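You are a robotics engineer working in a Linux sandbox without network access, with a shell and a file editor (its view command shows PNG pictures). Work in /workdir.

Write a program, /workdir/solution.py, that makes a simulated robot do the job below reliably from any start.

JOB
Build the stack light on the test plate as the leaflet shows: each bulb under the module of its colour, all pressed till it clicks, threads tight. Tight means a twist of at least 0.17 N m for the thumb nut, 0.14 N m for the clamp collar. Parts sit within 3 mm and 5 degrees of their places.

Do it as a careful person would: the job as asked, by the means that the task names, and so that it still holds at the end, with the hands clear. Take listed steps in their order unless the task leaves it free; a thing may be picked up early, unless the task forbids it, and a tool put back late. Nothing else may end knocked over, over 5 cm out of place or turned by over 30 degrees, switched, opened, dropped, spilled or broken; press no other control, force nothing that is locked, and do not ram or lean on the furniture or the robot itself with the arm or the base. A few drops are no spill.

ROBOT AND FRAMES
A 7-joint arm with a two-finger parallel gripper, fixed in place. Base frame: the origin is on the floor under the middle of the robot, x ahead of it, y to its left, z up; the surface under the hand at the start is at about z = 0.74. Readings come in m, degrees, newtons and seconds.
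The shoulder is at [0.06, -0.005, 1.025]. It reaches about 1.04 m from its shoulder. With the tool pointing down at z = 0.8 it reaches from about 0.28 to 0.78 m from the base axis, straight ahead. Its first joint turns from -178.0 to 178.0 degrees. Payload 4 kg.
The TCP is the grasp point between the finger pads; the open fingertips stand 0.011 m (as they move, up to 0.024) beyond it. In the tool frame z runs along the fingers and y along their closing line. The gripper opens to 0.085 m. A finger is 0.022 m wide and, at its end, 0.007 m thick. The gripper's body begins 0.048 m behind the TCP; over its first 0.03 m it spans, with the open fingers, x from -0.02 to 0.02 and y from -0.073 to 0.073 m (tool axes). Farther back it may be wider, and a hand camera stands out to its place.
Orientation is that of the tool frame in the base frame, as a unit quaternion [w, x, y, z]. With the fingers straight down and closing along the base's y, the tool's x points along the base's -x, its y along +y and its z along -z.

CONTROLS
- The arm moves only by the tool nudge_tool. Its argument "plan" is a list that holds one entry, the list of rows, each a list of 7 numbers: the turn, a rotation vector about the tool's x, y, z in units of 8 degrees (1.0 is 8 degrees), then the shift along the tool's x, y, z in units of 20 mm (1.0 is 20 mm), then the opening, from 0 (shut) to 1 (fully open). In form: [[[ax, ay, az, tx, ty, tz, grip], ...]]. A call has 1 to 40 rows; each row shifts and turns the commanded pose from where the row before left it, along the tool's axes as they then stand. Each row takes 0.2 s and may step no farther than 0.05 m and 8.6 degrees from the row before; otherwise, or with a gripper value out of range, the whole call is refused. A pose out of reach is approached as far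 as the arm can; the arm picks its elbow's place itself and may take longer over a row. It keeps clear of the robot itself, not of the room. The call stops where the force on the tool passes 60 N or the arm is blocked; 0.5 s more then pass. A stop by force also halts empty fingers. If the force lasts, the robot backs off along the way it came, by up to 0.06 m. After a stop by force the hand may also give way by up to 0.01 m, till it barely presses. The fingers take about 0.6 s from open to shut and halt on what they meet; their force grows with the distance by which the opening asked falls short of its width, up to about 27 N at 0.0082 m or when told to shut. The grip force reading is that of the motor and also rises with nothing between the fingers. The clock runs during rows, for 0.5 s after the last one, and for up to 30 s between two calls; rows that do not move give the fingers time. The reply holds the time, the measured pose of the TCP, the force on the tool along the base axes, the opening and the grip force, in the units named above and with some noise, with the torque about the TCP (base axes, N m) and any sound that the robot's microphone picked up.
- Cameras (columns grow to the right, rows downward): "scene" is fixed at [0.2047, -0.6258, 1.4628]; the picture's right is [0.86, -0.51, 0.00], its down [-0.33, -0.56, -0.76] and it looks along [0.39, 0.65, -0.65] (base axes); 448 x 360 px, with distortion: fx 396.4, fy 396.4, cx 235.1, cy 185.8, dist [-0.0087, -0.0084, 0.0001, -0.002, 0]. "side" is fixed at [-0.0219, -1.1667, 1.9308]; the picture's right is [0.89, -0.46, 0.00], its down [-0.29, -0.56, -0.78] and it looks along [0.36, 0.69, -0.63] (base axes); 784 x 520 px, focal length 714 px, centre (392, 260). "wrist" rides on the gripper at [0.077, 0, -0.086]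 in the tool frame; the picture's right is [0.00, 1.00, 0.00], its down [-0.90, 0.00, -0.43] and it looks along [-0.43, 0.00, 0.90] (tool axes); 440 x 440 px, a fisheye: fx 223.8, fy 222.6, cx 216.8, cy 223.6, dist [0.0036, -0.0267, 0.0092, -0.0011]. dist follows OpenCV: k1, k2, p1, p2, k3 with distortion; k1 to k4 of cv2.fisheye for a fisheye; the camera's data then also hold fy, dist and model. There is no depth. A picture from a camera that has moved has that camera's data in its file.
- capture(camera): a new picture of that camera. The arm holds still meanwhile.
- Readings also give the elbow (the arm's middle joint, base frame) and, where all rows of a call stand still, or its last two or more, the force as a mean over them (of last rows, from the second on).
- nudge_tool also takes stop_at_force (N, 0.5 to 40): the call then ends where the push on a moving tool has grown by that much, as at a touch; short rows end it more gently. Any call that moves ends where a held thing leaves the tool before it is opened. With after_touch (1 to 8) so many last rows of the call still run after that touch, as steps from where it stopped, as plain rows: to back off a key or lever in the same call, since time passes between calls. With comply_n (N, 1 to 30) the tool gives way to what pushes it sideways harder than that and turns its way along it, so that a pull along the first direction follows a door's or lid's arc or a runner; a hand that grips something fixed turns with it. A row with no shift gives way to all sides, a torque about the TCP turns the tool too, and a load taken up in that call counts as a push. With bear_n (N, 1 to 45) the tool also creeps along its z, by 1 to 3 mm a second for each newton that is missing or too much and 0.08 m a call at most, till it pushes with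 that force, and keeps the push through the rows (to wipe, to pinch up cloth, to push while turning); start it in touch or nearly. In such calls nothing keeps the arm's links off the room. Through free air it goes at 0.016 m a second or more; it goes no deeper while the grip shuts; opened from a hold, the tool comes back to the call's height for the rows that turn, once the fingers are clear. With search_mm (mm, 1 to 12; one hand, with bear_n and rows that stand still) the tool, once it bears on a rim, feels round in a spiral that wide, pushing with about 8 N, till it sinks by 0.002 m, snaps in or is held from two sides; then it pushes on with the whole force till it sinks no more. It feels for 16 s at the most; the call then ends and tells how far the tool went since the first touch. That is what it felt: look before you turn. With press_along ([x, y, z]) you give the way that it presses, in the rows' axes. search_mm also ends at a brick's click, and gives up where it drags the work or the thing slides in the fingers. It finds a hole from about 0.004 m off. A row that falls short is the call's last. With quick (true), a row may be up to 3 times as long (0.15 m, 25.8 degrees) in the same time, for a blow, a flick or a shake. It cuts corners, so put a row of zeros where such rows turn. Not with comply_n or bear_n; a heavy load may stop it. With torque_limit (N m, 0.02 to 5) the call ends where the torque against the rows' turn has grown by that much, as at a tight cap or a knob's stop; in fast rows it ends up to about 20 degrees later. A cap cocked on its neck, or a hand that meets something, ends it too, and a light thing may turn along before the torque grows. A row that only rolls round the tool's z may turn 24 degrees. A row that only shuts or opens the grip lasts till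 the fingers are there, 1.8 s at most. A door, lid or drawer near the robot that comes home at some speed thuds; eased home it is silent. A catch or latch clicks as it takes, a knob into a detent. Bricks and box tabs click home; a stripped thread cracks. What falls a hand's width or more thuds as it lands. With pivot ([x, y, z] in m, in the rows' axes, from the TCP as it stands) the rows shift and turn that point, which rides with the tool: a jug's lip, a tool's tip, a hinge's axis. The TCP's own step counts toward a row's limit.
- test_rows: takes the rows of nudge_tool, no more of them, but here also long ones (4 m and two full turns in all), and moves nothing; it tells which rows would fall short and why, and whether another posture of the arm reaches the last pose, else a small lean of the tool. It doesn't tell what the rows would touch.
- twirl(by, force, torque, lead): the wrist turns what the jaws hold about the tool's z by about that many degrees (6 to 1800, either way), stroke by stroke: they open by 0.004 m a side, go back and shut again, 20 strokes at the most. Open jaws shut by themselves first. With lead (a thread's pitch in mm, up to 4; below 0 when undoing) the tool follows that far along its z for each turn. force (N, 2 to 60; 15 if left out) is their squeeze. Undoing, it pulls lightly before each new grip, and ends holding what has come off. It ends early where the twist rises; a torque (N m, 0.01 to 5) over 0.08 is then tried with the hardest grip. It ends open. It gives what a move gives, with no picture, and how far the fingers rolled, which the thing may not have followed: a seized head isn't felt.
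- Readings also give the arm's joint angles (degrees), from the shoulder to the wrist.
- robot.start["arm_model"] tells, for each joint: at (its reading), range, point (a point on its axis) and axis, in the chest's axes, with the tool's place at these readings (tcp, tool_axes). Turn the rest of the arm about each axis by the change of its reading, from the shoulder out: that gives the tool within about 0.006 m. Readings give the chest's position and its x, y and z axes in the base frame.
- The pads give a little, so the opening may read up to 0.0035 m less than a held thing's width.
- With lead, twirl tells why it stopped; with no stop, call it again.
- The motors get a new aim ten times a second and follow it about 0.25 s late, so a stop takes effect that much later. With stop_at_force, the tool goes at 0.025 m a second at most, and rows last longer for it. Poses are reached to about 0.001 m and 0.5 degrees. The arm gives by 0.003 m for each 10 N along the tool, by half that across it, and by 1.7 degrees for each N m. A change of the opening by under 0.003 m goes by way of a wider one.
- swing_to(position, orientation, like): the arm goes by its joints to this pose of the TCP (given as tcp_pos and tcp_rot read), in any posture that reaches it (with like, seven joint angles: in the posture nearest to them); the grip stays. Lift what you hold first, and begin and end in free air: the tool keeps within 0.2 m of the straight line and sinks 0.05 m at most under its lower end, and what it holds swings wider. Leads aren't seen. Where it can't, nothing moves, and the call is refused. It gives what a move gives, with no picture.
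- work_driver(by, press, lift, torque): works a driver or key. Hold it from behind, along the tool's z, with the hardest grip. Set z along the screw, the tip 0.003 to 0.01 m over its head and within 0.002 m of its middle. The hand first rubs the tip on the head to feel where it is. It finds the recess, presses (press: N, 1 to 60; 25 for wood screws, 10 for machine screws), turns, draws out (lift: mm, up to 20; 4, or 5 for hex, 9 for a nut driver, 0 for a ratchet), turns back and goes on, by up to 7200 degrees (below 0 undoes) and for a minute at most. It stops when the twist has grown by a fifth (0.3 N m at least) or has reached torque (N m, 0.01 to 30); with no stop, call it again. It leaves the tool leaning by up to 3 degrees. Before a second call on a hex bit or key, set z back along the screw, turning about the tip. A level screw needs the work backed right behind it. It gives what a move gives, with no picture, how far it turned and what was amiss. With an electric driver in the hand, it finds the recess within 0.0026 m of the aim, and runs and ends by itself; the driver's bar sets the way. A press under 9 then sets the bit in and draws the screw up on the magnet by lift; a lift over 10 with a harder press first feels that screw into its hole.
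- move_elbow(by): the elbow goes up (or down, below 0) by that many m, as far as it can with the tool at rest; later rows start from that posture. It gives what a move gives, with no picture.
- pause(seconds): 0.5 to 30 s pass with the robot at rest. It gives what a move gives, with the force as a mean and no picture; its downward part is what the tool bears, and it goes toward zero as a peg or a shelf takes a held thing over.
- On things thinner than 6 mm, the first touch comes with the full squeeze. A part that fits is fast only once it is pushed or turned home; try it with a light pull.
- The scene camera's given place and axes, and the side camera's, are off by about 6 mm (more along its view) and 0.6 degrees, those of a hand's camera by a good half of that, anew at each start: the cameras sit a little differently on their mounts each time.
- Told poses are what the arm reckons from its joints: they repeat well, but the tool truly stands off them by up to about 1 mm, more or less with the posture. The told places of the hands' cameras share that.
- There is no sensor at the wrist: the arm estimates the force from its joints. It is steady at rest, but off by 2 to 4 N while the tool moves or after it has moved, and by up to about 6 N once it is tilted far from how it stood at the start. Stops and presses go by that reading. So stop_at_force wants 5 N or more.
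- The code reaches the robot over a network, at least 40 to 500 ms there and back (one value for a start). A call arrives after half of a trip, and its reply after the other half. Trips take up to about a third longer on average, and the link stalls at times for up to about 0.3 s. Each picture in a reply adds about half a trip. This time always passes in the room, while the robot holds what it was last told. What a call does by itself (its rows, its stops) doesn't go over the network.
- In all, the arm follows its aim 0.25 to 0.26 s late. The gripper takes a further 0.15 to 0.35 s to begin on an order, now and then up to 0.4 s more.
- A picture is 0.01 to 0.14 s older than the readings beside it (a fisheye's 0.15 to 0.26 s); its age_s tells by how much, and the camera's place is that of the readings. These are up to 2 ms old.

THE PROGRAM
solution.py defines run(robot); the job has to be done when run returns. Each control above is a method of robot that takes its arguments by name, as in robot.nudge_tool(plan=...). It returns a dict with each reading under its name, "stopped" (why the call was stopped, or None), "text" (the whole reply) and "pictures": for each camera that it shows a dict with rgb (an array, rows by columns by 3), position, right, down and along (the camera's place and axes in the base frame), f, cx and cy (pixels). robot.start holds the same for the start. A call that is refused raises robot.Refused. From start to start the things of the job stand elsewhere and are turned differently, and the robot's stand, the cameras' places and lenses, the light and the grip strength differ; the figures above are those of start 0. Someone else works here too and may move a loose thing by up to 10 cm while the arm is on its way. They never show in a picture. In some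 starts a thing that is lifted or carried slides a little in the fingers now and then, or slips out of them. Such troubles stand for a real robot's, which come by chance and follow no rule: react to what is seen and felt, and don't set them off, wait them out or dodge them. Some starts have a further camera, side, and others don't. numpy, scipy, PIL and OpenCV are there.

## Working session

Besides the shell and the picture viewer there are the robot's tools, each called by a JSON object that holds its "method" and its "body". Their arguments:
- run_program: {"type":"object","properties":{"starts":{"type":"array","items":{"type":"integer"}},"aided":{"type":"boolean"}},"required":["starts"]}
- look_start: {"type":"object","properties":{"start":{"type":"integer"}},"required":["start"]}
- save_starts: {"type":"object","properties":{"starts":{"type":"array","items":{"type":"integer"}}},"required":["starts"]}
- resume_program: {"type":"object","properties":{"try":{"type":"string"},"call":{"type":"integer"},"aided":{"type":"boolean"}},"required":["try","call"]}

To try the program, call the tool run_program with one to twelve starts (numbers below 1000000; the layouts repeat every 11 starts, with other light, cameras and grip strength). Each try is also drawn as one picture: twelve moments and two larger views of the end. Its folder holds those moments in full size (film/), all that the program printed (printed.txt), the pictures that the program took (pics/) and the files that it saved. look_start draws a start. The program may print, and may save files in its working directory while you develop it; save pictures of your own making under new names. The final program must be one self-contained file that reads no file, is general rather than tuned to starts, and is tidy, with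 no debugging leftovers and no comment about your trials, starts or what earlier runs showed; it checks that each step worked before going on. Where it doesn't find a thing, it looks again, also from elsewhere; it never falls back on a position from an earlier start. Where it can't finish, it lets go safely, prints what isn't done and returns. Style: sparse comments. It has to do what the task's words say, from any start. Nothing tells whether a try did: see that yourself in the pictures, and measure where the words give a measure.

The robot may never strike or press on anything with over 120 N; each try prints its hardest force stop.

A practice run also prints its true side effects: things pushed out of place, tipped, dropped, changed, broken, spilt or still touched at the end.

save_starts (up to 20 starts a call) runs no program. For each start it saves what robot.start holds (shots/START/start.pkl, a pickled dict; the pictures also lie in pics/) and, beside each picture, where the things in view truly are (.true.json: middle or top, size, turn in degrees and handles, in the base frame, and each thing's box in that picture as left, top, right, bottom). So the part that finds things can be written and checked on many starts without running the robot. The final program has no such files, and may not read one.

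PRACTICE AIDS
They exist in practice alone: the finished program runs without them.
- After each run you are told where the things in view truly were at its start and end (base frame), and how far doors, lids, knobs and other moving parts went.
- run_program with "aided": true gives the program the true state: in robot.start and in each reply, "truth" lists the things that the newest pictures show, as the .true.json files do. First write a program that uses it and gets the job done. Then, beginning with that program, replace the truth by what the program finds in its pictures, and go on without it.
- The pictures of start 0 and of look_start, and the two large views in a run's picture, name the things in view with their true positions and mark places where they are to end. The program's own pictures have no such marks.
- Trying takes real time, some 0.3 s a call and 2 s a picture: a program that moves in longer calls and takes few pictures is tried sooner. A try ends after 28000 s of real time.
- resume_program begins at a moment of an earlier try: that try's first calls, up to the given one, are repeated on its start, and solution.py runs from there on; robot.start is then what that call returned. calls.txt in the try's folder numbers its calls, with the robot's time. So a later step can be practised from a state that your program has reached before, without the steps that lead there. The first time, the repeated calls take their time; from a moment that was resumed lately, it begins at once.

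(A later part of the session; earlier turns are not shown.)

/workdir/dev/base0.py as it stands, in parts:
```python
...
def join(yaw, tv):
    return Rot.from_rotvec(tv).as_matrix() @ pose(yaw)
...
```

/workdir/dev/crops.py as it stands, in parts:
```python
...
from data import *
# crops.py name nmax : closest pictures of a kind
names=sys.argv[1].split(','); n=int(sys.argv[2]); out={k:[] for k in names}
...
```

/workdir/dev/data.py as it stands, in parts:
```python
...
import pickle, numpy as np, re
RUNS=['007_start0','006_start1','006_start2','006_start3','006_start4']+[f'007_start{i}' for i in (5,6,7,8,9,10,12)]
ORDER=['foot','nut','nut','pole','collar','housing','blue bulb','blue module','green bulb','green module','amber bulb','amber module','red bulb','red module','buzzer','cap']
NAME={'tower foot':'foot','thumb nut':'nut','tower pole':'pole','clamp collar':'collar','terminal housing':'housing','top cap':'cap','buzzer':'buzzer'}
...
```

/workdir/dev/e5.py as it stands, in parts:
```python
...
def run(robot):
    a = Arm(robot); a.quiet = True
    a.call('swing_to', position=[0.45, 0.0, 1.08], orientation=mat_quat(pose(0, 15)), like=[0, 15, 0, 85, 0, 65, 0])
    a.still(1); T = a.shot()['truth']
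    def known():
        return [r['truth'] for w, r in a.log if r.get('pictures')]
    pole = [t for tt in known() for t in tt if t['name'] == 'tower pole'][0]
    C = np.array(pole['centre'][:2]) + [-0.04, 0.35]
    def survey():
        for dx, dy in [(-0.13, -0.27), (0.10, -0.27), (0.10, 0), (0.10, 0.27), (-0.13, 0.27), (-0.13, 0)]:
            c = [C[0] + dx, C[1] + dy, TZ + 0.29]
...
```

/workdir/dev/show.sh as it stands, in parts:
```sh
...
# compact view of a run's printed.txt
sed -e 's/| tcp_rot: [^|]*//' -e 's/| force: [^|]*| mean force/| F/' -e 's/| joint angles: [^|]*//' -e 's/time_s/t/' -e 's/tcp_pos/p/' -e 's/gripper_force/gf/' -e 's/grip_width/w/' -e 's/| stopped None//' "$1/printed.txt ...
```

View /workdir/v/a.png

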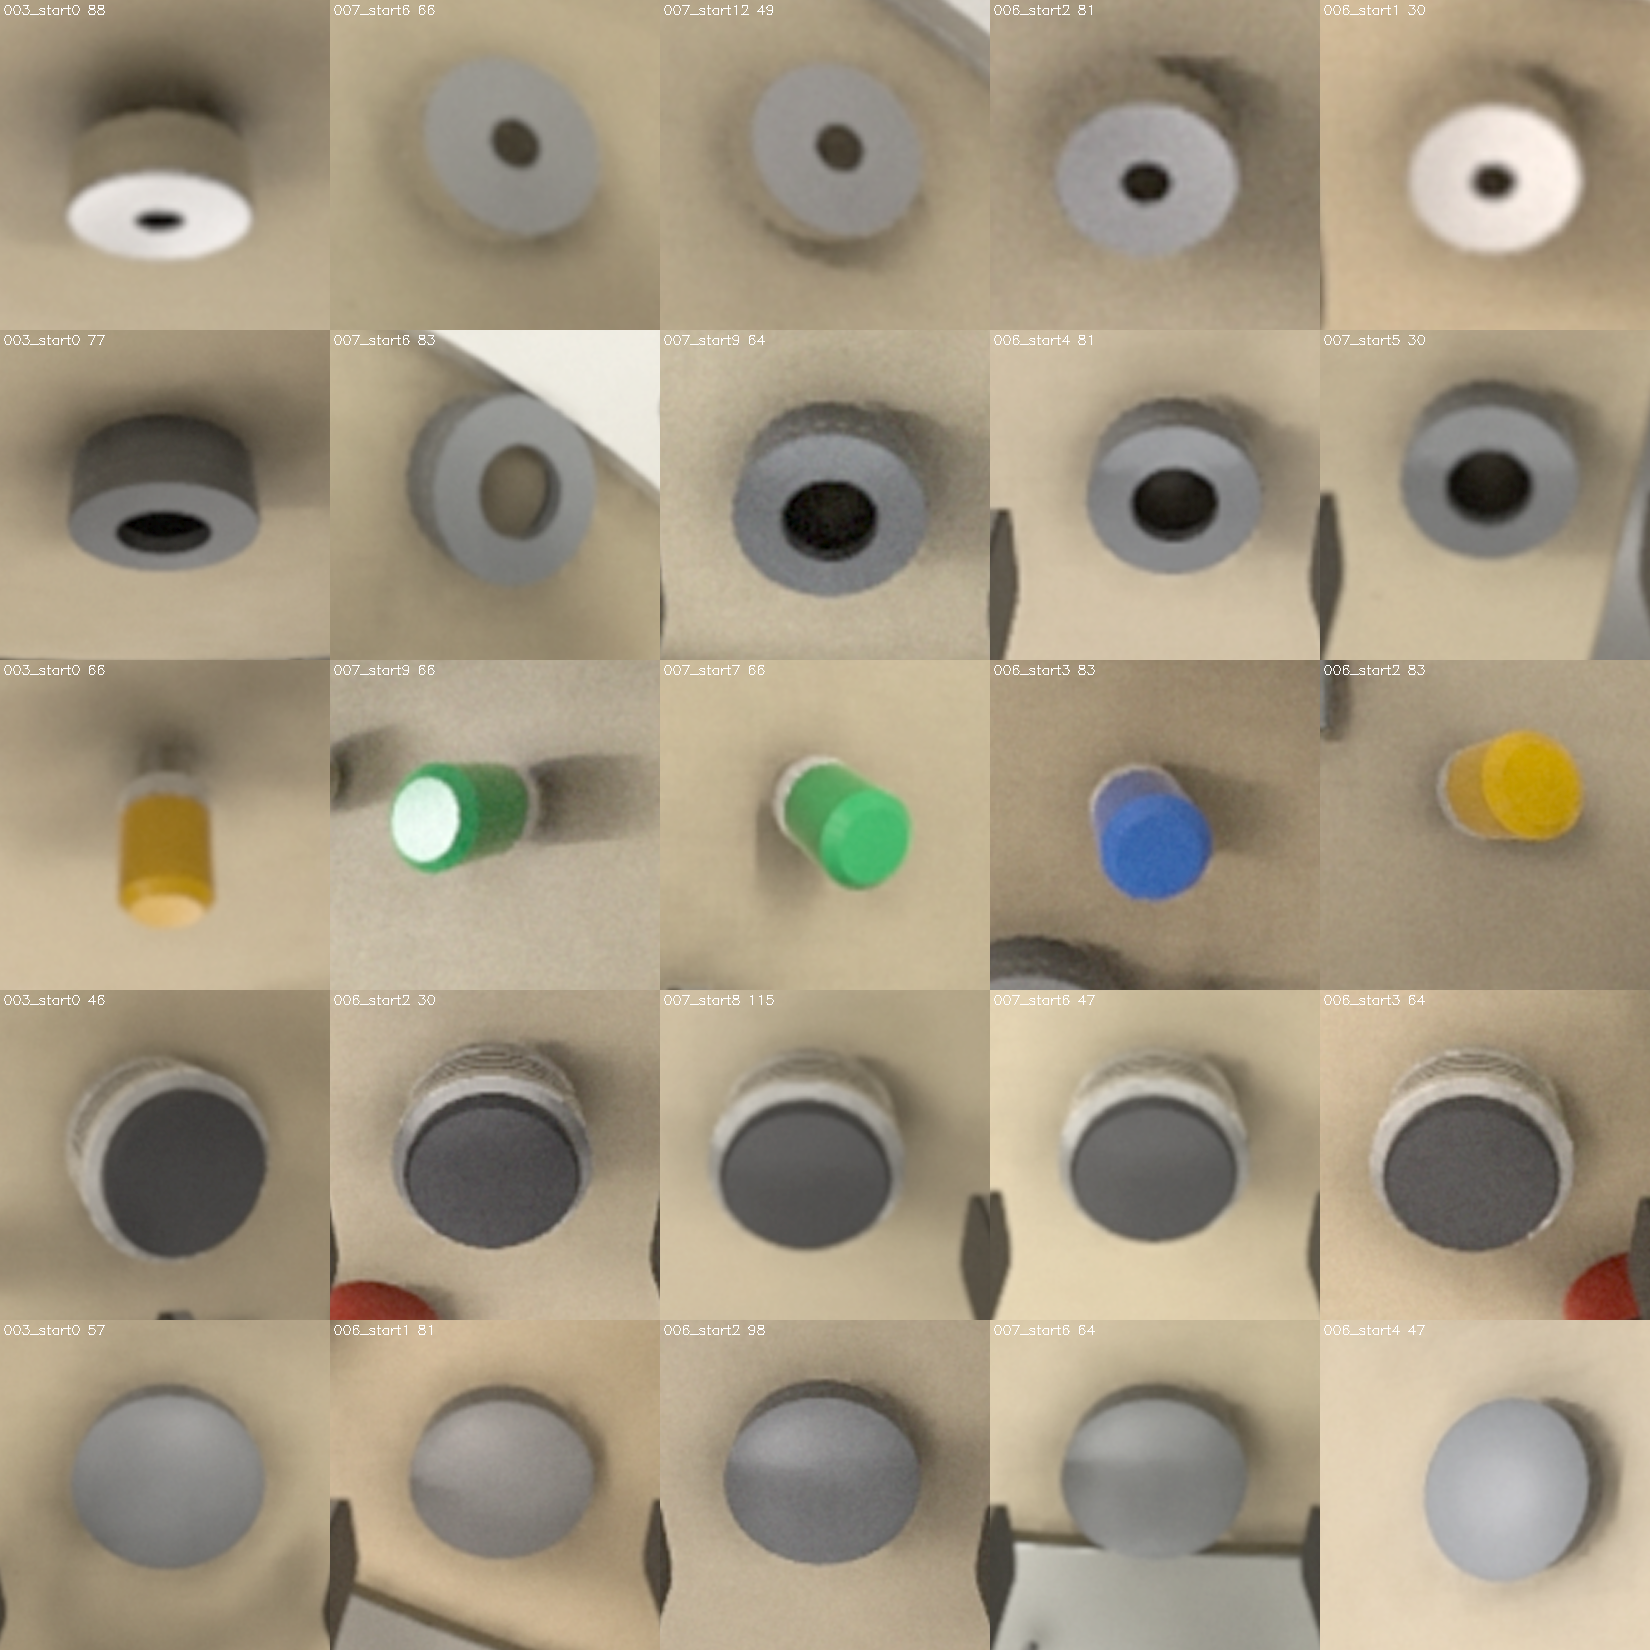

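```bash
mkdir -p /workdir/src; cd /workdir; cat > src/a_shapes.py <<'E'
"""Builds the stack light on the test plate, guided by the wrist camera."""
import math
from collections import namedtuple

import cv2
import numpy as np
from scipy.optimize import least_squares
from scipy.spatial.transform import Rotation

MM = 0.001
TABLE = 0.74
UP = np.array([0.0, 0.0, 1.0])
COLOURS = ('blue', 'green', 'amber', 'red')


# ---------------------------------------------------------------- geometry

def unit(v):
    return v / (np.linalg.norm(v, axis=-1, keepdims=True) + 1e-12)


def wrap(degrees):
    return (degrees + 180) % 360 - 180


def spin(axis, degrees):
    return Rotation.from_rotvec(np.radians(degrees) * np.asarray(axis, float)).as_matrix()


def rot_y(degrees):
    return spin([0, 1, 0], degrees)


def rot_z(degrees):
    return spin(UP, degrees)


def heading(v):
    return math.degrees(math.atan2(v[1], v[0]))


def angle(a, b):
    return math.degrees(math.acos(np.clip(a @ b, -1, 1)))


def grid(*axes):
    return np.stack(np.meshgrid(*axes, indexing='ij'), -1).reshape(-1, len(axes))


def ring(angles):
    return np.stack([np.cos(angles), np.sin(angles), 0 * angles], -1)


def flat_disc(radius, step):
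    ticks = np.arange(-int(radius / step), int(radius / step) + 1) * step
    points = grid(ticks, ticks, [0.0])
    return points[np.linalg.norm(points, axis=1) <= radius]


class Pose(namedtuple('Pose', 'p R')):
    def __call__(self, points):
        return np.asarray(points) @ self.R.T + self.p

    def __matmul__(self, other):
        return Pose(self(other.p), self.R @ other.R)

    def local(self, points):
        return (np.asarray(points) - self.p) @ self.R

    def inverse(self):
        return Pose(-self.p @ self.R, self.R.T)

    def shifted(self, by):
        return Pose(self.p + by, self.R)

    def raised(self, by):
        return self.shifted(UP * by)

    @property
    def axis(self):
        return self.R[:, 2]


def standing(xy, height=0.0, yaw=0.0):
    return Pose(np.array([xy[0], xy[1], TABLE + height]), rot_z(yaw))


# ---------------------------------------------------------------- shapes

# How well each kind of surface agrees with each label that a pixel can get.
UNSEEN, BARE, SHADE, DARK, MID, LIGHT, BLUE, GREEN, AMBER, RED = range(10)
AGREEMENT = {
    'black': [0, -1.5, -0.5, 1.0, 0.8, -0.2, -0.7, -0.7, -0.7, -0.7],
    'grey': [0, -1.5, -0.3, 0.2, 1.0, 1.0, -0.7, -0.7, -0.7, -0.7],
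    'dull': [0, -1.0, 0.5, 0.8, 0.6, 0.0, -0.7, -0.7, -0.7, -0.7],
    'pale': [0, -0.2, 0.5, -0.3, 0.6, 1.0, -0.7, -0.7, -0.7, -0.7],
    'metal': [0, -0.6, 0.5, 0.3, 1.0, 1.0, -0.7, -0.7, -0.7, -0.7],
    'mirror': [0, -0.1, 0.2, 0.0, 0.2, 0.2, -0.7, -0.7, -0.7, -0.7],
    'hole': [0, -0.5, 0.6, 1.5, 0.4, -0.2, -0.7, -0.7, -0.7, -0.7],
    'blue': [0, -1.5, -0.8, -0.5, -0.4, -0.2, 2.0, -1.0, -1.0, -1.0],
    'green': [0, -1.5, -0.8, -0.5, -0.4, -0.2, -1.0, 2.0, -1.0, -1.0],
    'amber': [0, -1.2, -0.6, -0.5, -0.4, -0.2, -1.0, -1.0, 2.0, -1.0],
    'red': [0, -1.5, -0.8, -0.5, -0.4, -0.2, -1.0, -1.0, -1.0, 2.0],
}
FACES = list(AGREEMENT)
AGREE = np.array(list(AGREEMENT.values()), np.float32)


class Round:
    """A solid of revolution about z. The profile runs (r, z, surface up to there) in mm,
    from the middle of the underside outwards, up and back in."""

    def __init__(self, profile, at=(0, 0), soft=()):
        self.at = np.array([*at, 0]) * MM
        self.corners = np.array([row[:2] for row in profile], float) * MM
        self.faces = [FACES.index(row[2]) for row in profile[1:]]
        self.rims = [c for i, c in enumerate(self.corners) if c[0] > 0 and i not in soft]
        self.radius, self.top = self.corners.max(0)
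        self.bottom = self.corners[:, 1].min()
        self.walls = [(a, b) for a, b in zip(self.corners, self.corners[1:]) if b[1] > a[1]]

    def inside(self, points, skin):
        q = points - self.at
        r, z = np.hypot(q[..., 0], q[..., 1]), q[..., 2]
        reach = np.interp(z, [c[1] for w in self.walls for c in w], [c[0] for w in self.walls for c in w])
        return (r < reach - skin) & (z > self.bottom + skin) & (z < self.top - skin)

    def distance(self, points):
        q = points - self.at
        out = np.hypot(q[..., 0], q[..., 1]) - self.radius
        off = np.maximum(q[..., 2] - self.top, self.bottom - q[..., 2])
        return np.hypot(np.maximum(out, 0), np.maximum(off, 0)) + np.minimum(np.maximum(out, off), 0)

    def surface(self, step):
        for a, b, face in zip(self.corners, self.corners[1:], self.faces):
            length = np.linalg.norm(b - a)
            slope = (b - a) / length
            bands = math.ceil(length / step)
            for i in range(bands):
                r, z = a + (b - a) * (i + 0.5) / bands
                n = max(4, round(2 * math.pi * r / step))
                out = ring((np.arange(n) + i / 2) * 2 * math.pi / n)
                yield (self.at + out * r + UP * z, out * slope[1] - UP * slope[0],
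                       np.full(n, 2 * math.pi * r * length / bands / n), np.full(n, face))

    def lines(self, eye):
        eye = eye - self.at
        toward, away = math.atan2(eye[1], eye[0]), math.hypot(eye[0], eye[1]) + 1e-9
        for r, z in self.rims:
            turn = toward + np.linspace(0, 2 * math.pi, 2 * round(6 + r / MM), endpoint=False)
            yield self.at + ring(turn) * r + UP * z, ring(turn + math.pi / 2)
        for a, b in self.walls:
            cosine = (a[0] + (b[0] - a[0]) / (b[1] - a[1]) * (eye[2] - a[1])) / away
            if abs(cosine) < 0.9 and b[1] - a[1] > 5 * MM:
                along = a + (b - a) * np.linspace(0.15, 0.85, round((b[1] - a[1]) / (3 * MM)))[:, None]
                for out in ring(toward + math.acos(cosine) * np.array([1, -1])):
                    way = unit(out * (b[0] - a[0]) + UP * (b[1] - a[1]))
                    yield self.at + along[:, :1] * out + along[:, 1:] * UP, np.tile(way, (len(along), 1))

    def hull(self):
        out = ring(np.linspace(0, 2 * math.pi, 20, endpoint=False))
        return np.vstack([self.at + out * r + UP * z for r, z in self.corners if r > 0])


class Block:
    """A box standing on z = 0; sizes in mm."""

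    def __init__(self, length, width, height, face):
        self.half = np.array([length, width, height]) * MM / 2
        self.middle = UP * self.half[2]
        self.face = FACES.index(face)
        self.radius, self.top = math.hypot(*self.half[:2]), height * MM

    def inside(self, points, skin):
        return (np.abs(points - self.middle) < self.half - skin).all(-1)

    def distance(self, points):
        out = np.abs(points - self.middle) - self.half
        return np.linalg.norm(np.maximum(out, 0), axis=-1) + np.minimum(out.max(-1), 0)

    def surface(self, step):
        counts = np.ceil(2 * self.half / step).astype(int)
        ticks = [((np.arange(n) + 0.5) / n * 2 - 1) * h for n, h in zip(counts, self.half)]
        for k in range(3):
            for side in (-1, 1):
                points = grid(*[[side * self.half[k]] if j == k else ticks[j] for j in range(3)])
                area = 4 * self.half.prod() / self.half[k] / len(points)
                yield (points + self.middle, np.tile(np.eye(3)[k] * side, (len(points), 1)),
                       np.full(len(points), area), np.full(len(points), self.face))

    def lines(self, eye):
        for k in range(2):
            ticks = np.linspace(-0.92, 0.92, round(self.half[k] / (3 * MM))) * self.half[k]
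            sides = [-self.half[1 - k], self.half[1 - k]]
            points = grid(*([ticks, sides] if k == 0 else [sides, ticks]), [0, self.top])
            yield points, np.tile(np.eye(3)[k], (len(points), 1))

    def hull(self):
        return grid(*[[-h, h] for h in self.half]) + self.middle


class Shape:
    """Solids, and marks that are only seen; the origin is the middle of the underside."""

    def __init__(self, *solids, marks=()):
        self.solids, self.marks = solids, tuple(marks)
        self.radius = max(s.radius for s in solids)
        self.height = max(s.top for s in solids)
        self.round = all(isinstance(s, Round) for s in solids)
        step = np.clip(self.radius / 4, 3 * MM, 8 * MM)
        patches = [patch for s in solids for patch in s.surface(step)]
        self.points, self.normals, self.areas, self.faces = map(np.concatenate, zip(*patches))

    def distance(self, points):
        return np.min([s.distance(points) for s in self.solids], 0)

    def visible(self, points, eye):
        steps = np.geomspace(0.8 * MM, max(self.height, 2 * self.radius), 24)[:, None, None]
        probes = points + unit(eye - points) * steps
        return ~np.any([s.inside(probes, 0.15 * MM).any(0) for s in self.solids], 0)

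    def edges(self, eye):
        points, ways = map(np.vstack, zip(*[line for s in self.solids + self.marks for line in s.lines(eye)]))
        seen = self.visible(points, eye)
        return points[seen], ways[seen]


def spot(radius, height, at):
    return Round([(0, height, 'hole'), (radius, height, 'hole')], at)


def can(*sides):
    return Shape(Round([(0, 0, 'hole'), (21.5, 0, 'hole'), (25, 0, 'black'), *sides, (25, 37, 'black'),
                        (21, 37, 'black'), (21, 42, 'black'), (5.6, 42, 'black'), (0, 42, 'hole')]))


def bulb(colour):
    return Shape(Round([(0, 0, 'metal'), (4.7, 0, 'metal'), (4.7, 9, 'mirror'), (7.4, 9, 'pale'), (7.4, 13, 'pale'),
                        (7.4, 28, colour), (5.8, 30, colour), (0, 30, colour)]))


STUD = 54 * MM
PLATE = Shape(Block(170, 90, 8, 'metal'),
              *[Round([(0, 8, 'metal'), (2.5, 8, 'metal'), (2.5, 20, 'metal'), (0, 20, 'metal')], (x, 0))
                for x in (-54, 54)])
RACK = Shape(Block(240, 36, 16, 'pale'))
SHAPES = {
    'foot': Shape(Block(136, 48, 6, 'black'),
                  Round([(0, 6, 'black'), (14, 6, 'black'), (14, 32, 'black'), (9.5, 32, 'black'), (0, 32, 'hole')]),
                  marks=[spot(3.6, 6, (x, 0)) for x in (-54, 54)]),
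    'nut': Shape(Round([(0, 0, 'hole'), (3, 0, 'hole'), (7, 0, 'metal'), (7, 4, 'mirror'), (12, 4, 'metal'),
                        (12, 14, 'mirror'), (3, 14, 'metal'), (0, 14, 'hole')])),
    'pole': Shape(Round([(0, 0, 'hole'), (9, 0, 'metal'), (9, 60, 'pale'), (7, 60, 'metal'), (7, 74, 'black'),
                         (0, 74, 'black')])),
    'collar': Shape(Round([(0, 0, 'hole'), (14.5, 0, 'hole'), (19, 0, 'grey'), (19, 15, 'dull'), (9.3, 15, 'grey'),
                           (0, 15, 'hole')])),
    'housing': can((25, 14, 'black'), (25, 19, 'pale')),
    'buzzer': Shape(Round([(0, 0, 'hole'), (21.5, 0, 'hole'), (25, 0, 'pale'), (25, 27, 'pale'), (21, 27, 'pale'),
                           (21, 32, 'black'), (0, 32, 'black')])),
    'cap': Shape(Round([(0, 0, 'hole'), (21.5, 0, 'hole'), (25, 0, 'grey'), (25, 9, 'dull'), (19, 14, 'grey'),
                        (10, 17, 'grey'), (0, 18, 'grey')], soft=(4, 5))),
    **{f'{c} bulb': bulb(c) for c in COLOURS},
    **{f'{c} module': can((25, 31, c)) for c in COLOURS},
}


def fingertip(width):
    """How far the fingertips stand beyond the TCP at an opening."""
    return math.sqrt(0.05715 ** 2 - (width / 2 - 0.0049) ** 2) - 0.0325


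def finger_hulls(width):
    """Convex pieces of both fingers and their links, as corner points in the tool frame."""
    gap, tip = width / 2, fingertip(width)
    pieces = [
        (0.011, [(gap, tip), (gap + 0.007, tip), (gap + 0.008, tip - 0.038), (gap, tip - 0.038)]),
        (0.012, [(gap + 0.007, tip - 0.008), (gap + 0.016, tip - 0.036), (gap + 0.007, tip - 0.04)]),
        (0.014, [(gap + 0.003, tip - 0.04), (gap + 0.018, tip - 0.035), (gap + 0.032, tip - 0.047),
                 (gap + 0.034, tip - 0.06), (gap / 2 + 0.052, -0.075), (gap / 2 + 0.046, -0.1), (0.03, -0.1)]),
        (0.02, [(gap + 0.002, tip - 0.04), (gap + 0.013, tip - 0.04), (gap + 0.014, tip - 0.048), (0.02, -0.083),
                (0.006, -0.078)]),
    ]
    return [np.array([(x, side * y, z) for x in (-half, half) for y, z in outline])
            for side in (-1, 1) for half, outline in pieces]


PALM = np.vstack([grid([-0.03, 0.03], [-0.038, 0.038], [-0.066]), grid([-0.038, 0.038], [-0.04, 0.04], [-0.085])])
E
cat > src/b_view.py <<'E'


# ---------------------------------------------------------------- pictures

class View:
    """One wrist picture, with the tool's pose and opening at the time."""

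    def __init__(self, picture, tool, width):
        self.focal = np.array([picture['f'], picture['fy']])
        self.centre = np.array([picture['cx'], picture['cy']])
        self.lens = picture['dist']
        axes = np.array([picture['right'], picture['down'], picture['along']], float).T
        self.told = self.eye = Pose(np.array(picture['position'], float), Rotation.from_matrix(axes).as_matrix())
        self.tool, self.width = tool, width
        rgb = picture['rgb'].astype(np.float32) / 255
        self.size = rgb.shape[:2]
        self.image = cv2.GaussianBlur(rgb, (0, 0), 0.6)
        self.log = np.log(cv2.GaussianBlur(rgb, (0, 0), 0.8) + 0.02)
        self.pixels = grid(np.arange(self.size[0]), np.arange(self.size[1]))[:, ::-1].reshape(*self.size, 2)
        self.adjust(np.zeros(6))
        self.mask_hand()

    def adjust(self, mount):
        self.eye = self.told @ Pose(mount[:3], Rotation.from_rotvec(mount[3:]).as_matrix())

    def mask_hand(self):
        hand = self.cover([self.tool(h) for h in finger_hulls(self.width) + [PALM]], 2)
        inner = np.zeros(self.size, bool)
        inner[3:-3, 3:-3] = True
        self.clear = inner & ~hand & (np.linalg.norm(self.pixels - self.centre, axis=-1) < 1.04 * self.focal[0])

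    def bend(self, t):
        k, s = self.lens, t * t
        return 1 + s * (k[0] + s * (k[1] + s * (k[2] + s * k[3])))

    def project(self, points):
        q = self.eye.local(points)
        r = np.hypot(q[..., 0], q[..., 1]) + 1e-12
        t = np.minimum(np.arctan2(r, q[..., 2]), 1.5)
        return q[..., :2] * (t * self.bend(t) / r)[..., None] * self.focal + self.centre

    def ground(self):
        """Where each pixel's ray meets the table's plane."""
        x = (self.pixels - self.centre) / self.focal
        t = r = np.linalg.norm(x, axis=-1) + 1e-12
        for _ in range(5):
            t = r / self.bend(np.minimum(t, 1.5))
        rays = np.dstack([x * (np.sin(t) / r)[..., None], np.cos(t)]) @ self.eye.R.T
        return self.eye.p + rays * ((self.eye.p[2] - TABLE) / np.maximum(-rays[..., 2:], 0.02))

    def at(self, layer, uv):
        column = np.clip(uv[..., 0] + 0.5, 0, self.size[1] - 1).astype(int)
        return layer[np.clip(uv[..., 1] + 0.5, 0, self.size[0] - 1).astype(int), column]

    def cover(self, hulls, grow=0):
        mask = np.zeros(self.size, np.uint8)
        for hull in hulls:
            ends = hull[cv2.convexHull(self.project(hull).astype(np.float32), returnPoints=False)[:, 0]]
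            blend = np.linspace(0, 1, 6, endpoint=False)[:, None]
            border = ends[:, None] * (1 - blend) + np.roll(ends, -1, 0)[:, None] * blend
            cv2.fillPoly(mask, [np.round(self.project(border.reshape(-1, 3)) * 8).astype(np.int32)], 1, shift=3)
        return cv2.dilate(mask, np.ones((2 * grow + 1,) * 2, np.uint8)) > 0

    def tint(self):
        return self.log[..., [0, 2]] - self.log[..., 1:2]

    def classify(self, table_tint):
        """Labels the pixels by hue and lightness relative to the table."""
        tint, light = self.tint() - table_tint, self.log.mean(-1)
        for _ in range(3):
            alike = self.clear & (np.linalg.norm(tint, axis=-1) < 0.06)
            if alike.any():
                tint = tint - np.median(tint[alike], 0)
        weight = alike.astype(np.float32)
        level = np.median(light[alike]) if alike.any() else np.median(light)
        light = light - level
        light -= cv2.GaussianBlur(light * weight, (0, 0), 20) / (cv2.GaussianBlur(weight, (0, 0), 20) + 0.05)
        red, blue = tint[..., 0], tint[..., 1]
        labels = np.select([light < -0.55, light < -0.18], [DARK, MID], LIGHT).astype(np.uint8)
        tan = blue < 0.085
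        labels[tan & (light > -0.75)] = SHADE
        labels[tan & (light > -0.25)] = BARE
        vivid = light > -1.5
        labels[vivid & (blue > 0.36) & (red < -0.12)] = BLUE
        labels[vivid & (red < -0.27) & (blue < 0.15)] = GREEN
        labels[vivid & (blue < -0.22) & (red > -0.1)] = AMBER
        labels[vivid & (red > 0.2) & (red > -blue)] = RED
        self.labels = labels * self.clear

    def normals(self, points, ways):
        uv = self.project(points)
        along = unit(self.project(points + ways * 1e-4) - uv)
        return uv, np.stack([-along[..., 1], along[..., 0]], -1)

    def contrast(self, uv, normal, offsets):
        """The colour step across an edge, at offsets (pixels) along its normal."""
        spots = (uv[:, None] + normal[:, None] * offsets[:, None]).astype(np.float32)
        half = normal[:, None].astype(np.float32) / 2
        ahead, behind = (cv2.remap(self.image, s[..., 0], s[..., 1], cv2.INTER_CUBIC) for s in (spots + half, spots - half))
        return np.linalg.norm(ahead - behind, axis=-1)

    def outline(self, shape, pose, hidden=None):
        """The model's edge points that this picture can show, in the shape's frame."""
        points, ways = shape.edges(pose.local(self.eye.p))
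        seen = self.at(self.clear if hidden is None else self.clear & ~hidden, self.project(pose(points)))
        return points[seen], ways[seen]

    def match(self, shape, pose, reach, hidden=None):
        """Pairs model edge points with the picture's nearest edges."""
        points, ways = self.outline(shape, pose, hidden)
        if len(points) < 8:
            return None
        uv, normal = self.normals(pose(points), ways @ pose.R.T)
        offsets = np.arange(-reach - 0.25, reach + 0.26, 0.25)
        step = self.contrast(uv, normal, offsets)
        peak = (step[:, 1:-1] >= step[:, :-2]) & (step[:, 1:-1] > step[:, 2:])
        merit = peak * step[:, 1:-1] * np.exp(-(offsets[1:-1] / reach) ** 2)
        best, rows = merit.argmax(1) + 1, np.arange(len(points))
        before, top, after = step[rows, best - 1], step[rows, best], step[rows, best + 1]
        offset = offsets[best] + 0.125 * (before - after) / np.minimum(before - 2 * top + after, -1e-9)
        weight = np.clip((top - 0.02) / 0.07, 0, 1) * (merit.max(1) > 0)
        return points, uv + normal * np.clip(offset, -reach, reach)[:, None], normal, weight

    def misses(self, pose, match):
        points, found, normal, weight = match
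        return ((self.project(pose(points)) - found) * normal).sum(1) * weight

    def edge_scores(self, shape, pose, shifts, hidden=None):
        """How sharply the picture shows the model's edges, for each shift of the pose."""
        points, ways = self.outline(shape, pose, hidden)
        if len(points) < 8:
            return np.zeros(len(shifts))
        normal = self.normals(pose(points), ways @ pose.R.T)[1]
        uv = self.project(pose(points) + shifts[:, None]).reshape(-1, 2)
        normal = np.tile(normal, (len(shifts), 1))
        sharp = np.concatenate([self.contrast(uv[i:i + 30000], normal[i:i + 30000], np.zeros(1))[:, 0]
                                for i in range(0, len(uv), 30000)])
        return (np.minimum(sharp / 0.08, 1) * self.at(self.clear, uv)).reshape(len(shifts), -1).mean(1)

    def colour_scores(self, shape, pose, shifts, labels):
        """The surface area that agrees with the labels for each shift of the pose, and the most there could be."""
        eye = pose.local(self.eye.p - shifts.mean(0))
        facing = (unit(eye - shape.points) * shape.normals).sum(1)
        seen = facing > 0.05
        seen[seen] = shape.visible(shape.points[seen], eye)
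        found = self.at(labels, self.project(pose(shape.points[seen]) + shifts[:, None]))
        area, faces = (shape.areas * facing)[seen] / MM ** 2, shape.faces[seen]
        return AGREE[faces, found] @ area, ((found > 0) * AGREE[faces].max(1)) @ area


SLIDE = np.eye(6)[:2]
SLIDE_AND_TURN = np.eye(6)[[0, 1, 5]]


def moved(pose, twist, about=0.0):
    """Shifts a pose and turns it about the point at a height on its axis."""
    turn = Rotation.from_rotvec(twist[3:]).as_matrix()
    arm = pose.axis * about
    return Pose(pose.p + twist[:3] + arm - turn @ arm, turn @ pose.R)


def align(views, shape, pose, freedom, hidden=None, reaches=(3, 2, 1.5), stiffness=0.1):
    """Fits a pose to the edges; also gives the share of the model's edges that lie on the picture's."""
    scale = freedom * np.array([MM] * 3 + [MM / max(shape.radius, shape.height / 2)] * 3)
    start, x, support = pose, np.zeros(len(freedom)), 0.0
    for reach in reaches:
        matches = [(v, m) for v in views if (m := v.match(shape, pose, reach, hidden))]
        if not matches:
            return pose, 0.0

        def misses(x):
            trial = moved(start, x @ scale, shape.height / 2)
            return np.concatenate([v.misses(trial, m) for v, m in matches] + [x * stiffness])

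        x = least_squares(misses, x, loss='cauchy', f_scale=reach / 4, max_nfev=8).x
        pose = moved(start, x @ scale, shape.height / 2)
        weight = np.concatenate([m[3] for _, m in matches])
        support = np.mean(weight * (np.abs(misses(x)[:len(weight)]) < 0.8 * weight))
    return pose, support
E
cat > dev/lib.py <<'E'
import sys,pickle,glob,time
src=''.join(open(f).read() for f in sorted(glob.glob('/workdir/src/*.py')))
exec(compile(src,'/workdir/v/all.py','exec')); open('/workdir/v/all.py','w').write(src)
np.set_printoptions(suppress=True,linewidth=200,precision=4)
RUNS=['007_start0','006_start1','006_start2','006_start3','006_start4']+[f'007_start{i}' for i in (5,6,7,8,9,10,12)]
ORDER=['foot','nut','nut','pole','collar','housing','blue bulb','blue module','green bulb','green module','amber bulb','amber module','red bulb','red module','buzzer','cap']
def tool_of(rep):
    q=rep['tcp_rot']; return Pose(np.array(rep['tcp_pos'],float),Rotation.from_quat([q[1],q[2],q[3],q[0]]).as_matrix())
def load(run,lo=0,hi=9999):
    log=pickle.load(open(f'/workdir/runs/{run}/log.pkl','rb')); out=[]; last=None
    for i,(w,r) in enumerate(log):
        if 'tcp_pos' in r: last=r
        if 'wrist' in r.get('pictures',{}) and lo<=i<=hi:
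            v=View(r['pictures']['wrist'],tool_of(last),last['grip_width']); v.rep=last; v.truth=r.get('truth'); v.i=i; v.rgb=r['pictures']['wrist']['rgb']; out.append(v)
    return out
def full_truth(V): return max((v.truth for v in V[:9]),key=len)
def true_pose(n,t):
    if t['tilt']>45: return None
    return standing(t['centre'][:2],0.004 if n=='pole' else 0,t['yaw'] if n=='foot' else 0)
PAL=np.array([[0,0,0],[150,200,230],[80,120,150],[60,60,60],[140,140,140],[255,255,255],[255,0,0],[0,200,0],[0,170,255],[0,0,255]],np.uint8)
def bgr(v,g=.75): return ((v.rgb[...,::-1]/255.)**g*255).astype(np.uint8).copy()
def tile(ims,cols,name='a'):
    while len(ims)%cols: ims.append(ims[0]*0)
    cv2.imwrite(f'/workdir/v/{name}.png',np.vstack([np.hstack(ims[i:i+cols]) for i in range(0,len(ims),cols)]))
def crop(v,shape,pose,size=330,text='',draw=True,more=()):
    c=pose(UP*shape.height/2); uv=v.project(c); h=np.abs(v.project(pose(np.vstack([s.hull() for s in shape.solids])))-uv).max()*1.2+4; s=size/(2*h)
    im=cv2.warpAffine(bgr(v,.7),np.array([[s,0,size/2-s*uv[0]],[0,s,size/2-s*uv[1]]]),(size,size),flags=cv2.INTER_CUBIC)
    if draw:
        for sh,po,col in [(shape,pose,(255,0,255))]+[(a,b,(255,255,0)) for a,b in more]:
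            for p in (v.project(po(v.outline(sh,po)[0]))-uv)*s+size/2: cv2.circle(im,(int(round(p[0])),int(round(p[1]))),1,col,-1)
    cv2.putText(im,text,(3,14),0,.45,(255,255,255),1); return im
E
cat > dev/t1.py <<'E'
exec(open('dev/lib.py').read())
ims=[]
for run,ids in (('007_start9',(3,34,51,68)),('007_start6',(5,30,85,102))):
    V=load(run,0,105)
    v=V[1]; near=v.clear&(np.linalg.norm(v.ground()[...,:2]-v.tool.p[:2],axis=-1)<.25); tt=np.median(v.tint()[near],0); print(tt)
    A=[];B=[]
    for v in V:
        if v.i in ids:
            t=time.time(); v.classify(tt); print(time.time()-t, v.tool.local(v.eye.p))
            im=bgr(v,.6); e=cv2.morphologyEx(v.clear.astype(np.uint8),cv2.MORPH_GRADIENT,np.ones((2,2)))>0; im[e]=(255,0,255)
            A.append(im); B.append(PAL[v.labels])
    ims+=A+B
tile(ims,4)
E
python3 dev/t1.py
```

```text
[ 0.0922 -0.1981]
0.030626296997070312 [ 0.0775 -0.0001 -0.0863]
0.03735208511352539 [ 0.0769 -0.     -0.0867]
0.03569674491882324 [ 0.0773  0.0001 -0.0868]
0.036916494369506836 [ 0.0774 -0.0003 -0.0864]
[ 0.1055 -0.2464]
0.03737139701843262 [ 0.0775 -0.0001 -0.0868]
0.04053068161010742 [ 0.077   0.0004 -0.0867]
0.03643178939819336 [ 0.0769  0.0002 -0.0864]
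0.038954973220825195 [ 0.077   0.0003 -0.0863]
```

View /workdir/v/a.png

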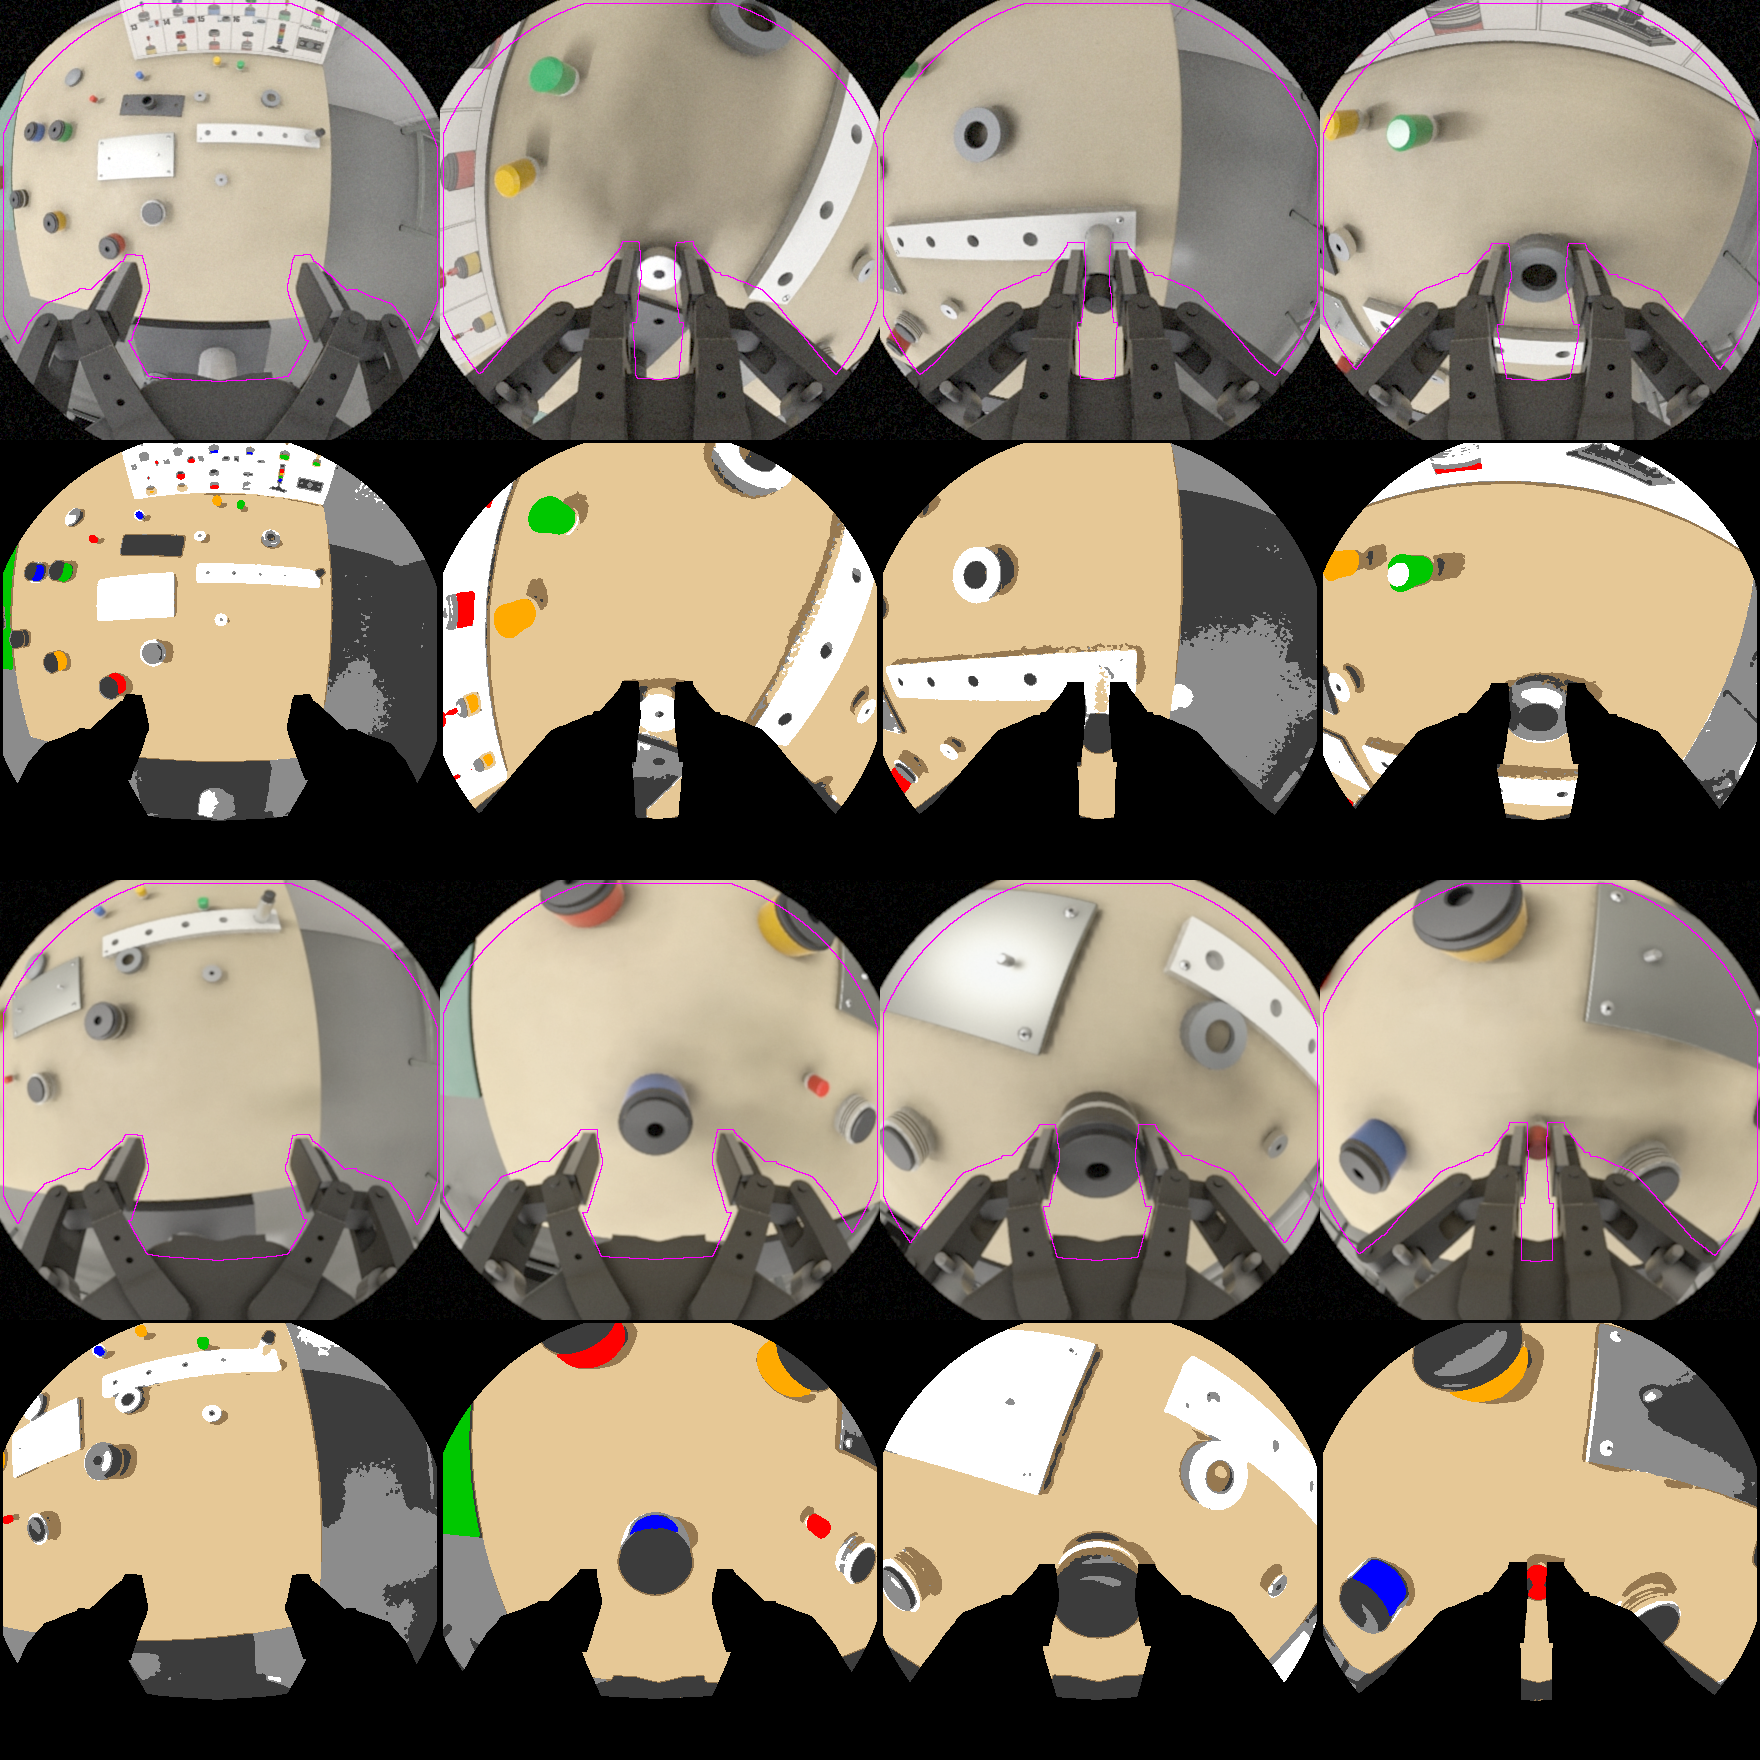

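```bash
cd /workdir; python3 - <<'E'
s=open('src/a_shapes.py').read()
s=s.replace("""PALM = np.vstack([grid([-0.03, 0.03], [-0.038, 0.038], [-0.066]), grid([-0.038, 0.038], [-0.04, 0.04], [-0.085])])""",
"""PALM = np.vstack([grid([-0.02, 0.02], [-0.03, 0.03], [-0.048]), grid([-0.038, 0.038], [-0.04, 0.04], [-0.085])])""")
open('src/a_shapes.py','w').write(s)
s=open('src/b_view.py').read()
s+='''

def calibrate(views, things, mount):
    """Fits the camera's seat on the hand together with the (shape, pose) things that it saw from several sides."""
    x = np.concatenate([mount / MM, np.zeros(3 * len(things))])

    def poses(x):
        return [moved(pose, np.array([dx * MM, dy * MM, 0, 0, 0, turn / 50 * (not shape.round)]))
                for (shape, pose), (dx, dy, turn) in zip(things, x[6:].reshape(-1, 3))]

    def misses(x):
        trial = poses(x)
        for view in views:
            view.adjust(x[:6] * MM)
        return np.concatenate([view.misses(trial[i], m) for view, i, m in matches] + [x * 0.1])

    for view in views:
        view.adjust(mount)
    for reach in (6, 4, 3, 2, 1.5):
        matches = [(view, i, m) for i, pose in enumerate(poses(x)) for view in views
                   if np.linalg.norm(pose.p - view.eye.p) < 0.4 and (m := view.match(things[i][0], pose, reach))]
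        x = least_squares(misses, x, loss='cauchy', f_scale=reach / 4, max_nfev=5).x
    return x[:6] * MM, poses(x), np.median(np.abs(misses(x)))
'''
open('src/b_view.py','w').write(s)
E
cat > dev/t2.py <<'E'
exec(open('dev/lib.py').read())
out={}
for run in RUNS[int(sys.argv[1])::2]:
    V=load(run,3,26); T=full_truth(V); t=time.time()
    C=np.array(T[3]['centre'][:2])+[-.04,.35]
    names=['plate']; things=[(PLATE,standing(C,0,90))]
    for n,tt in zip(ORDER,T):
        if tt['tilt']<45: names.append(n); things.append((SHAPES[n],true_pose(n,tt)))
    mount,poses,mad=calibrate(V,things,np.zeros(6))
    E=np.array([p.p-q.p for p,(s,q) in zip(poses,things)])[:,:2]*1000
    print(run,'t %.1f'%(time.time()-t),np.round(mount*1000,1),'mad %.2f'%mad,'plate',E[0].round(1),round(heading(poses[0].R[:,0]),2),'mean',E[1:].mean(0).round(1),'sd',E[1:].std(0).round(1))
    pickle.dump((mount,names,poses),open(f'v/cal_{run}.pkl','wb'))
E
export OMP_NUM_THREADS=1; python3 dev/t2.py 0 & python3 dev/t2.py 1; wait
```

```text
006_start1 t 7.9 [-2.   2.1 -2.2  3.   2.8 -4.9] mad 0.32 plate [0.3 1. ] 89.62 mean [0.1 0.7] sd [0.5 0.5]
006_start3 t 8.3 [ 3.5  0.   7.7 -3.9 -0.9  2.8] mad 0.32 plate [0.4 0.7] 89.85 mean [0.1 0.3] sd [0.3 0.4]
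007_start5 t 7.0 [-0.1  3.9 -5.3 -3.7 -1.2  2.9] mad 0.27 plate [1.6 0.1] 89.6 mean [1.3 0.5] sd [0.7 0.7]
007_start7 t 6.7 [ 2.3  0.4  3.  -0.9 -2.9  8. ] mad 0.33 plate [0.8 0.7] 89.73 mean [0.8 0.8] sd [0.6 0.5]
007_start9 t 6.9 [-0.5  0.4  7.5  1.6 -4.4 -1.6] mad 0.32 plate [0.1 0.1] 89.8 mean [0.2 0.3] sd [0.6 0.3]
007_start12 t 5.9 [-0.1  4.  -2.   1.5 -6.9  2.5] mad 0.30 plate [-0.   0.2] 89.71 mean [-0.3  0.1] sd [0.6 0.4]
007_start0 t 8.2 [-0.6 -0.1  3.2  4.4  0.4 -3.1] mad 0.29 plate [0.  1.3] 89.66 mean [-0.3  1.7] sd [0.6 0.6]
006_start2 t 10.1 [ 0.3  1.2  6.9 -4.4  5.5  2.6] mad 0.29 plate [0.6 0.4] 89.77 mean [0.5 0.2] sd [0.6 0.5]
006_start4 t 7.9 [-3.2  0.8 -7.4 -2.8  5.7  4.2] mad 0.33 plate [ 1.1 -0.6] 89.59 mean [ 1.  -0.8] sd [0.7 0.5]
007_start6 t 7.2 [-0.4 -0.2 -1.  -4.4  1.4 -7.2] mad 0.31 plate [2.1 1.1] 89.89 mean [2.2 1. ] sd [0.9 0.8]
007_start8 t 7.5 [ 4.5  1.   3.4  3.3  1.9 -1.1] mad 0.30 plate [0.6 0. ] 89.78 mean [0.7 0.2] sd [0.5 0.5]
007_start10 t 5.7 [-2.8  3.5  0.1 -2.5 -3.3  1.6] mad 0.31 plate [-0.4 -0.2] 89.62 mean [-0.5  0.6] sd [0.5 0.4]
```

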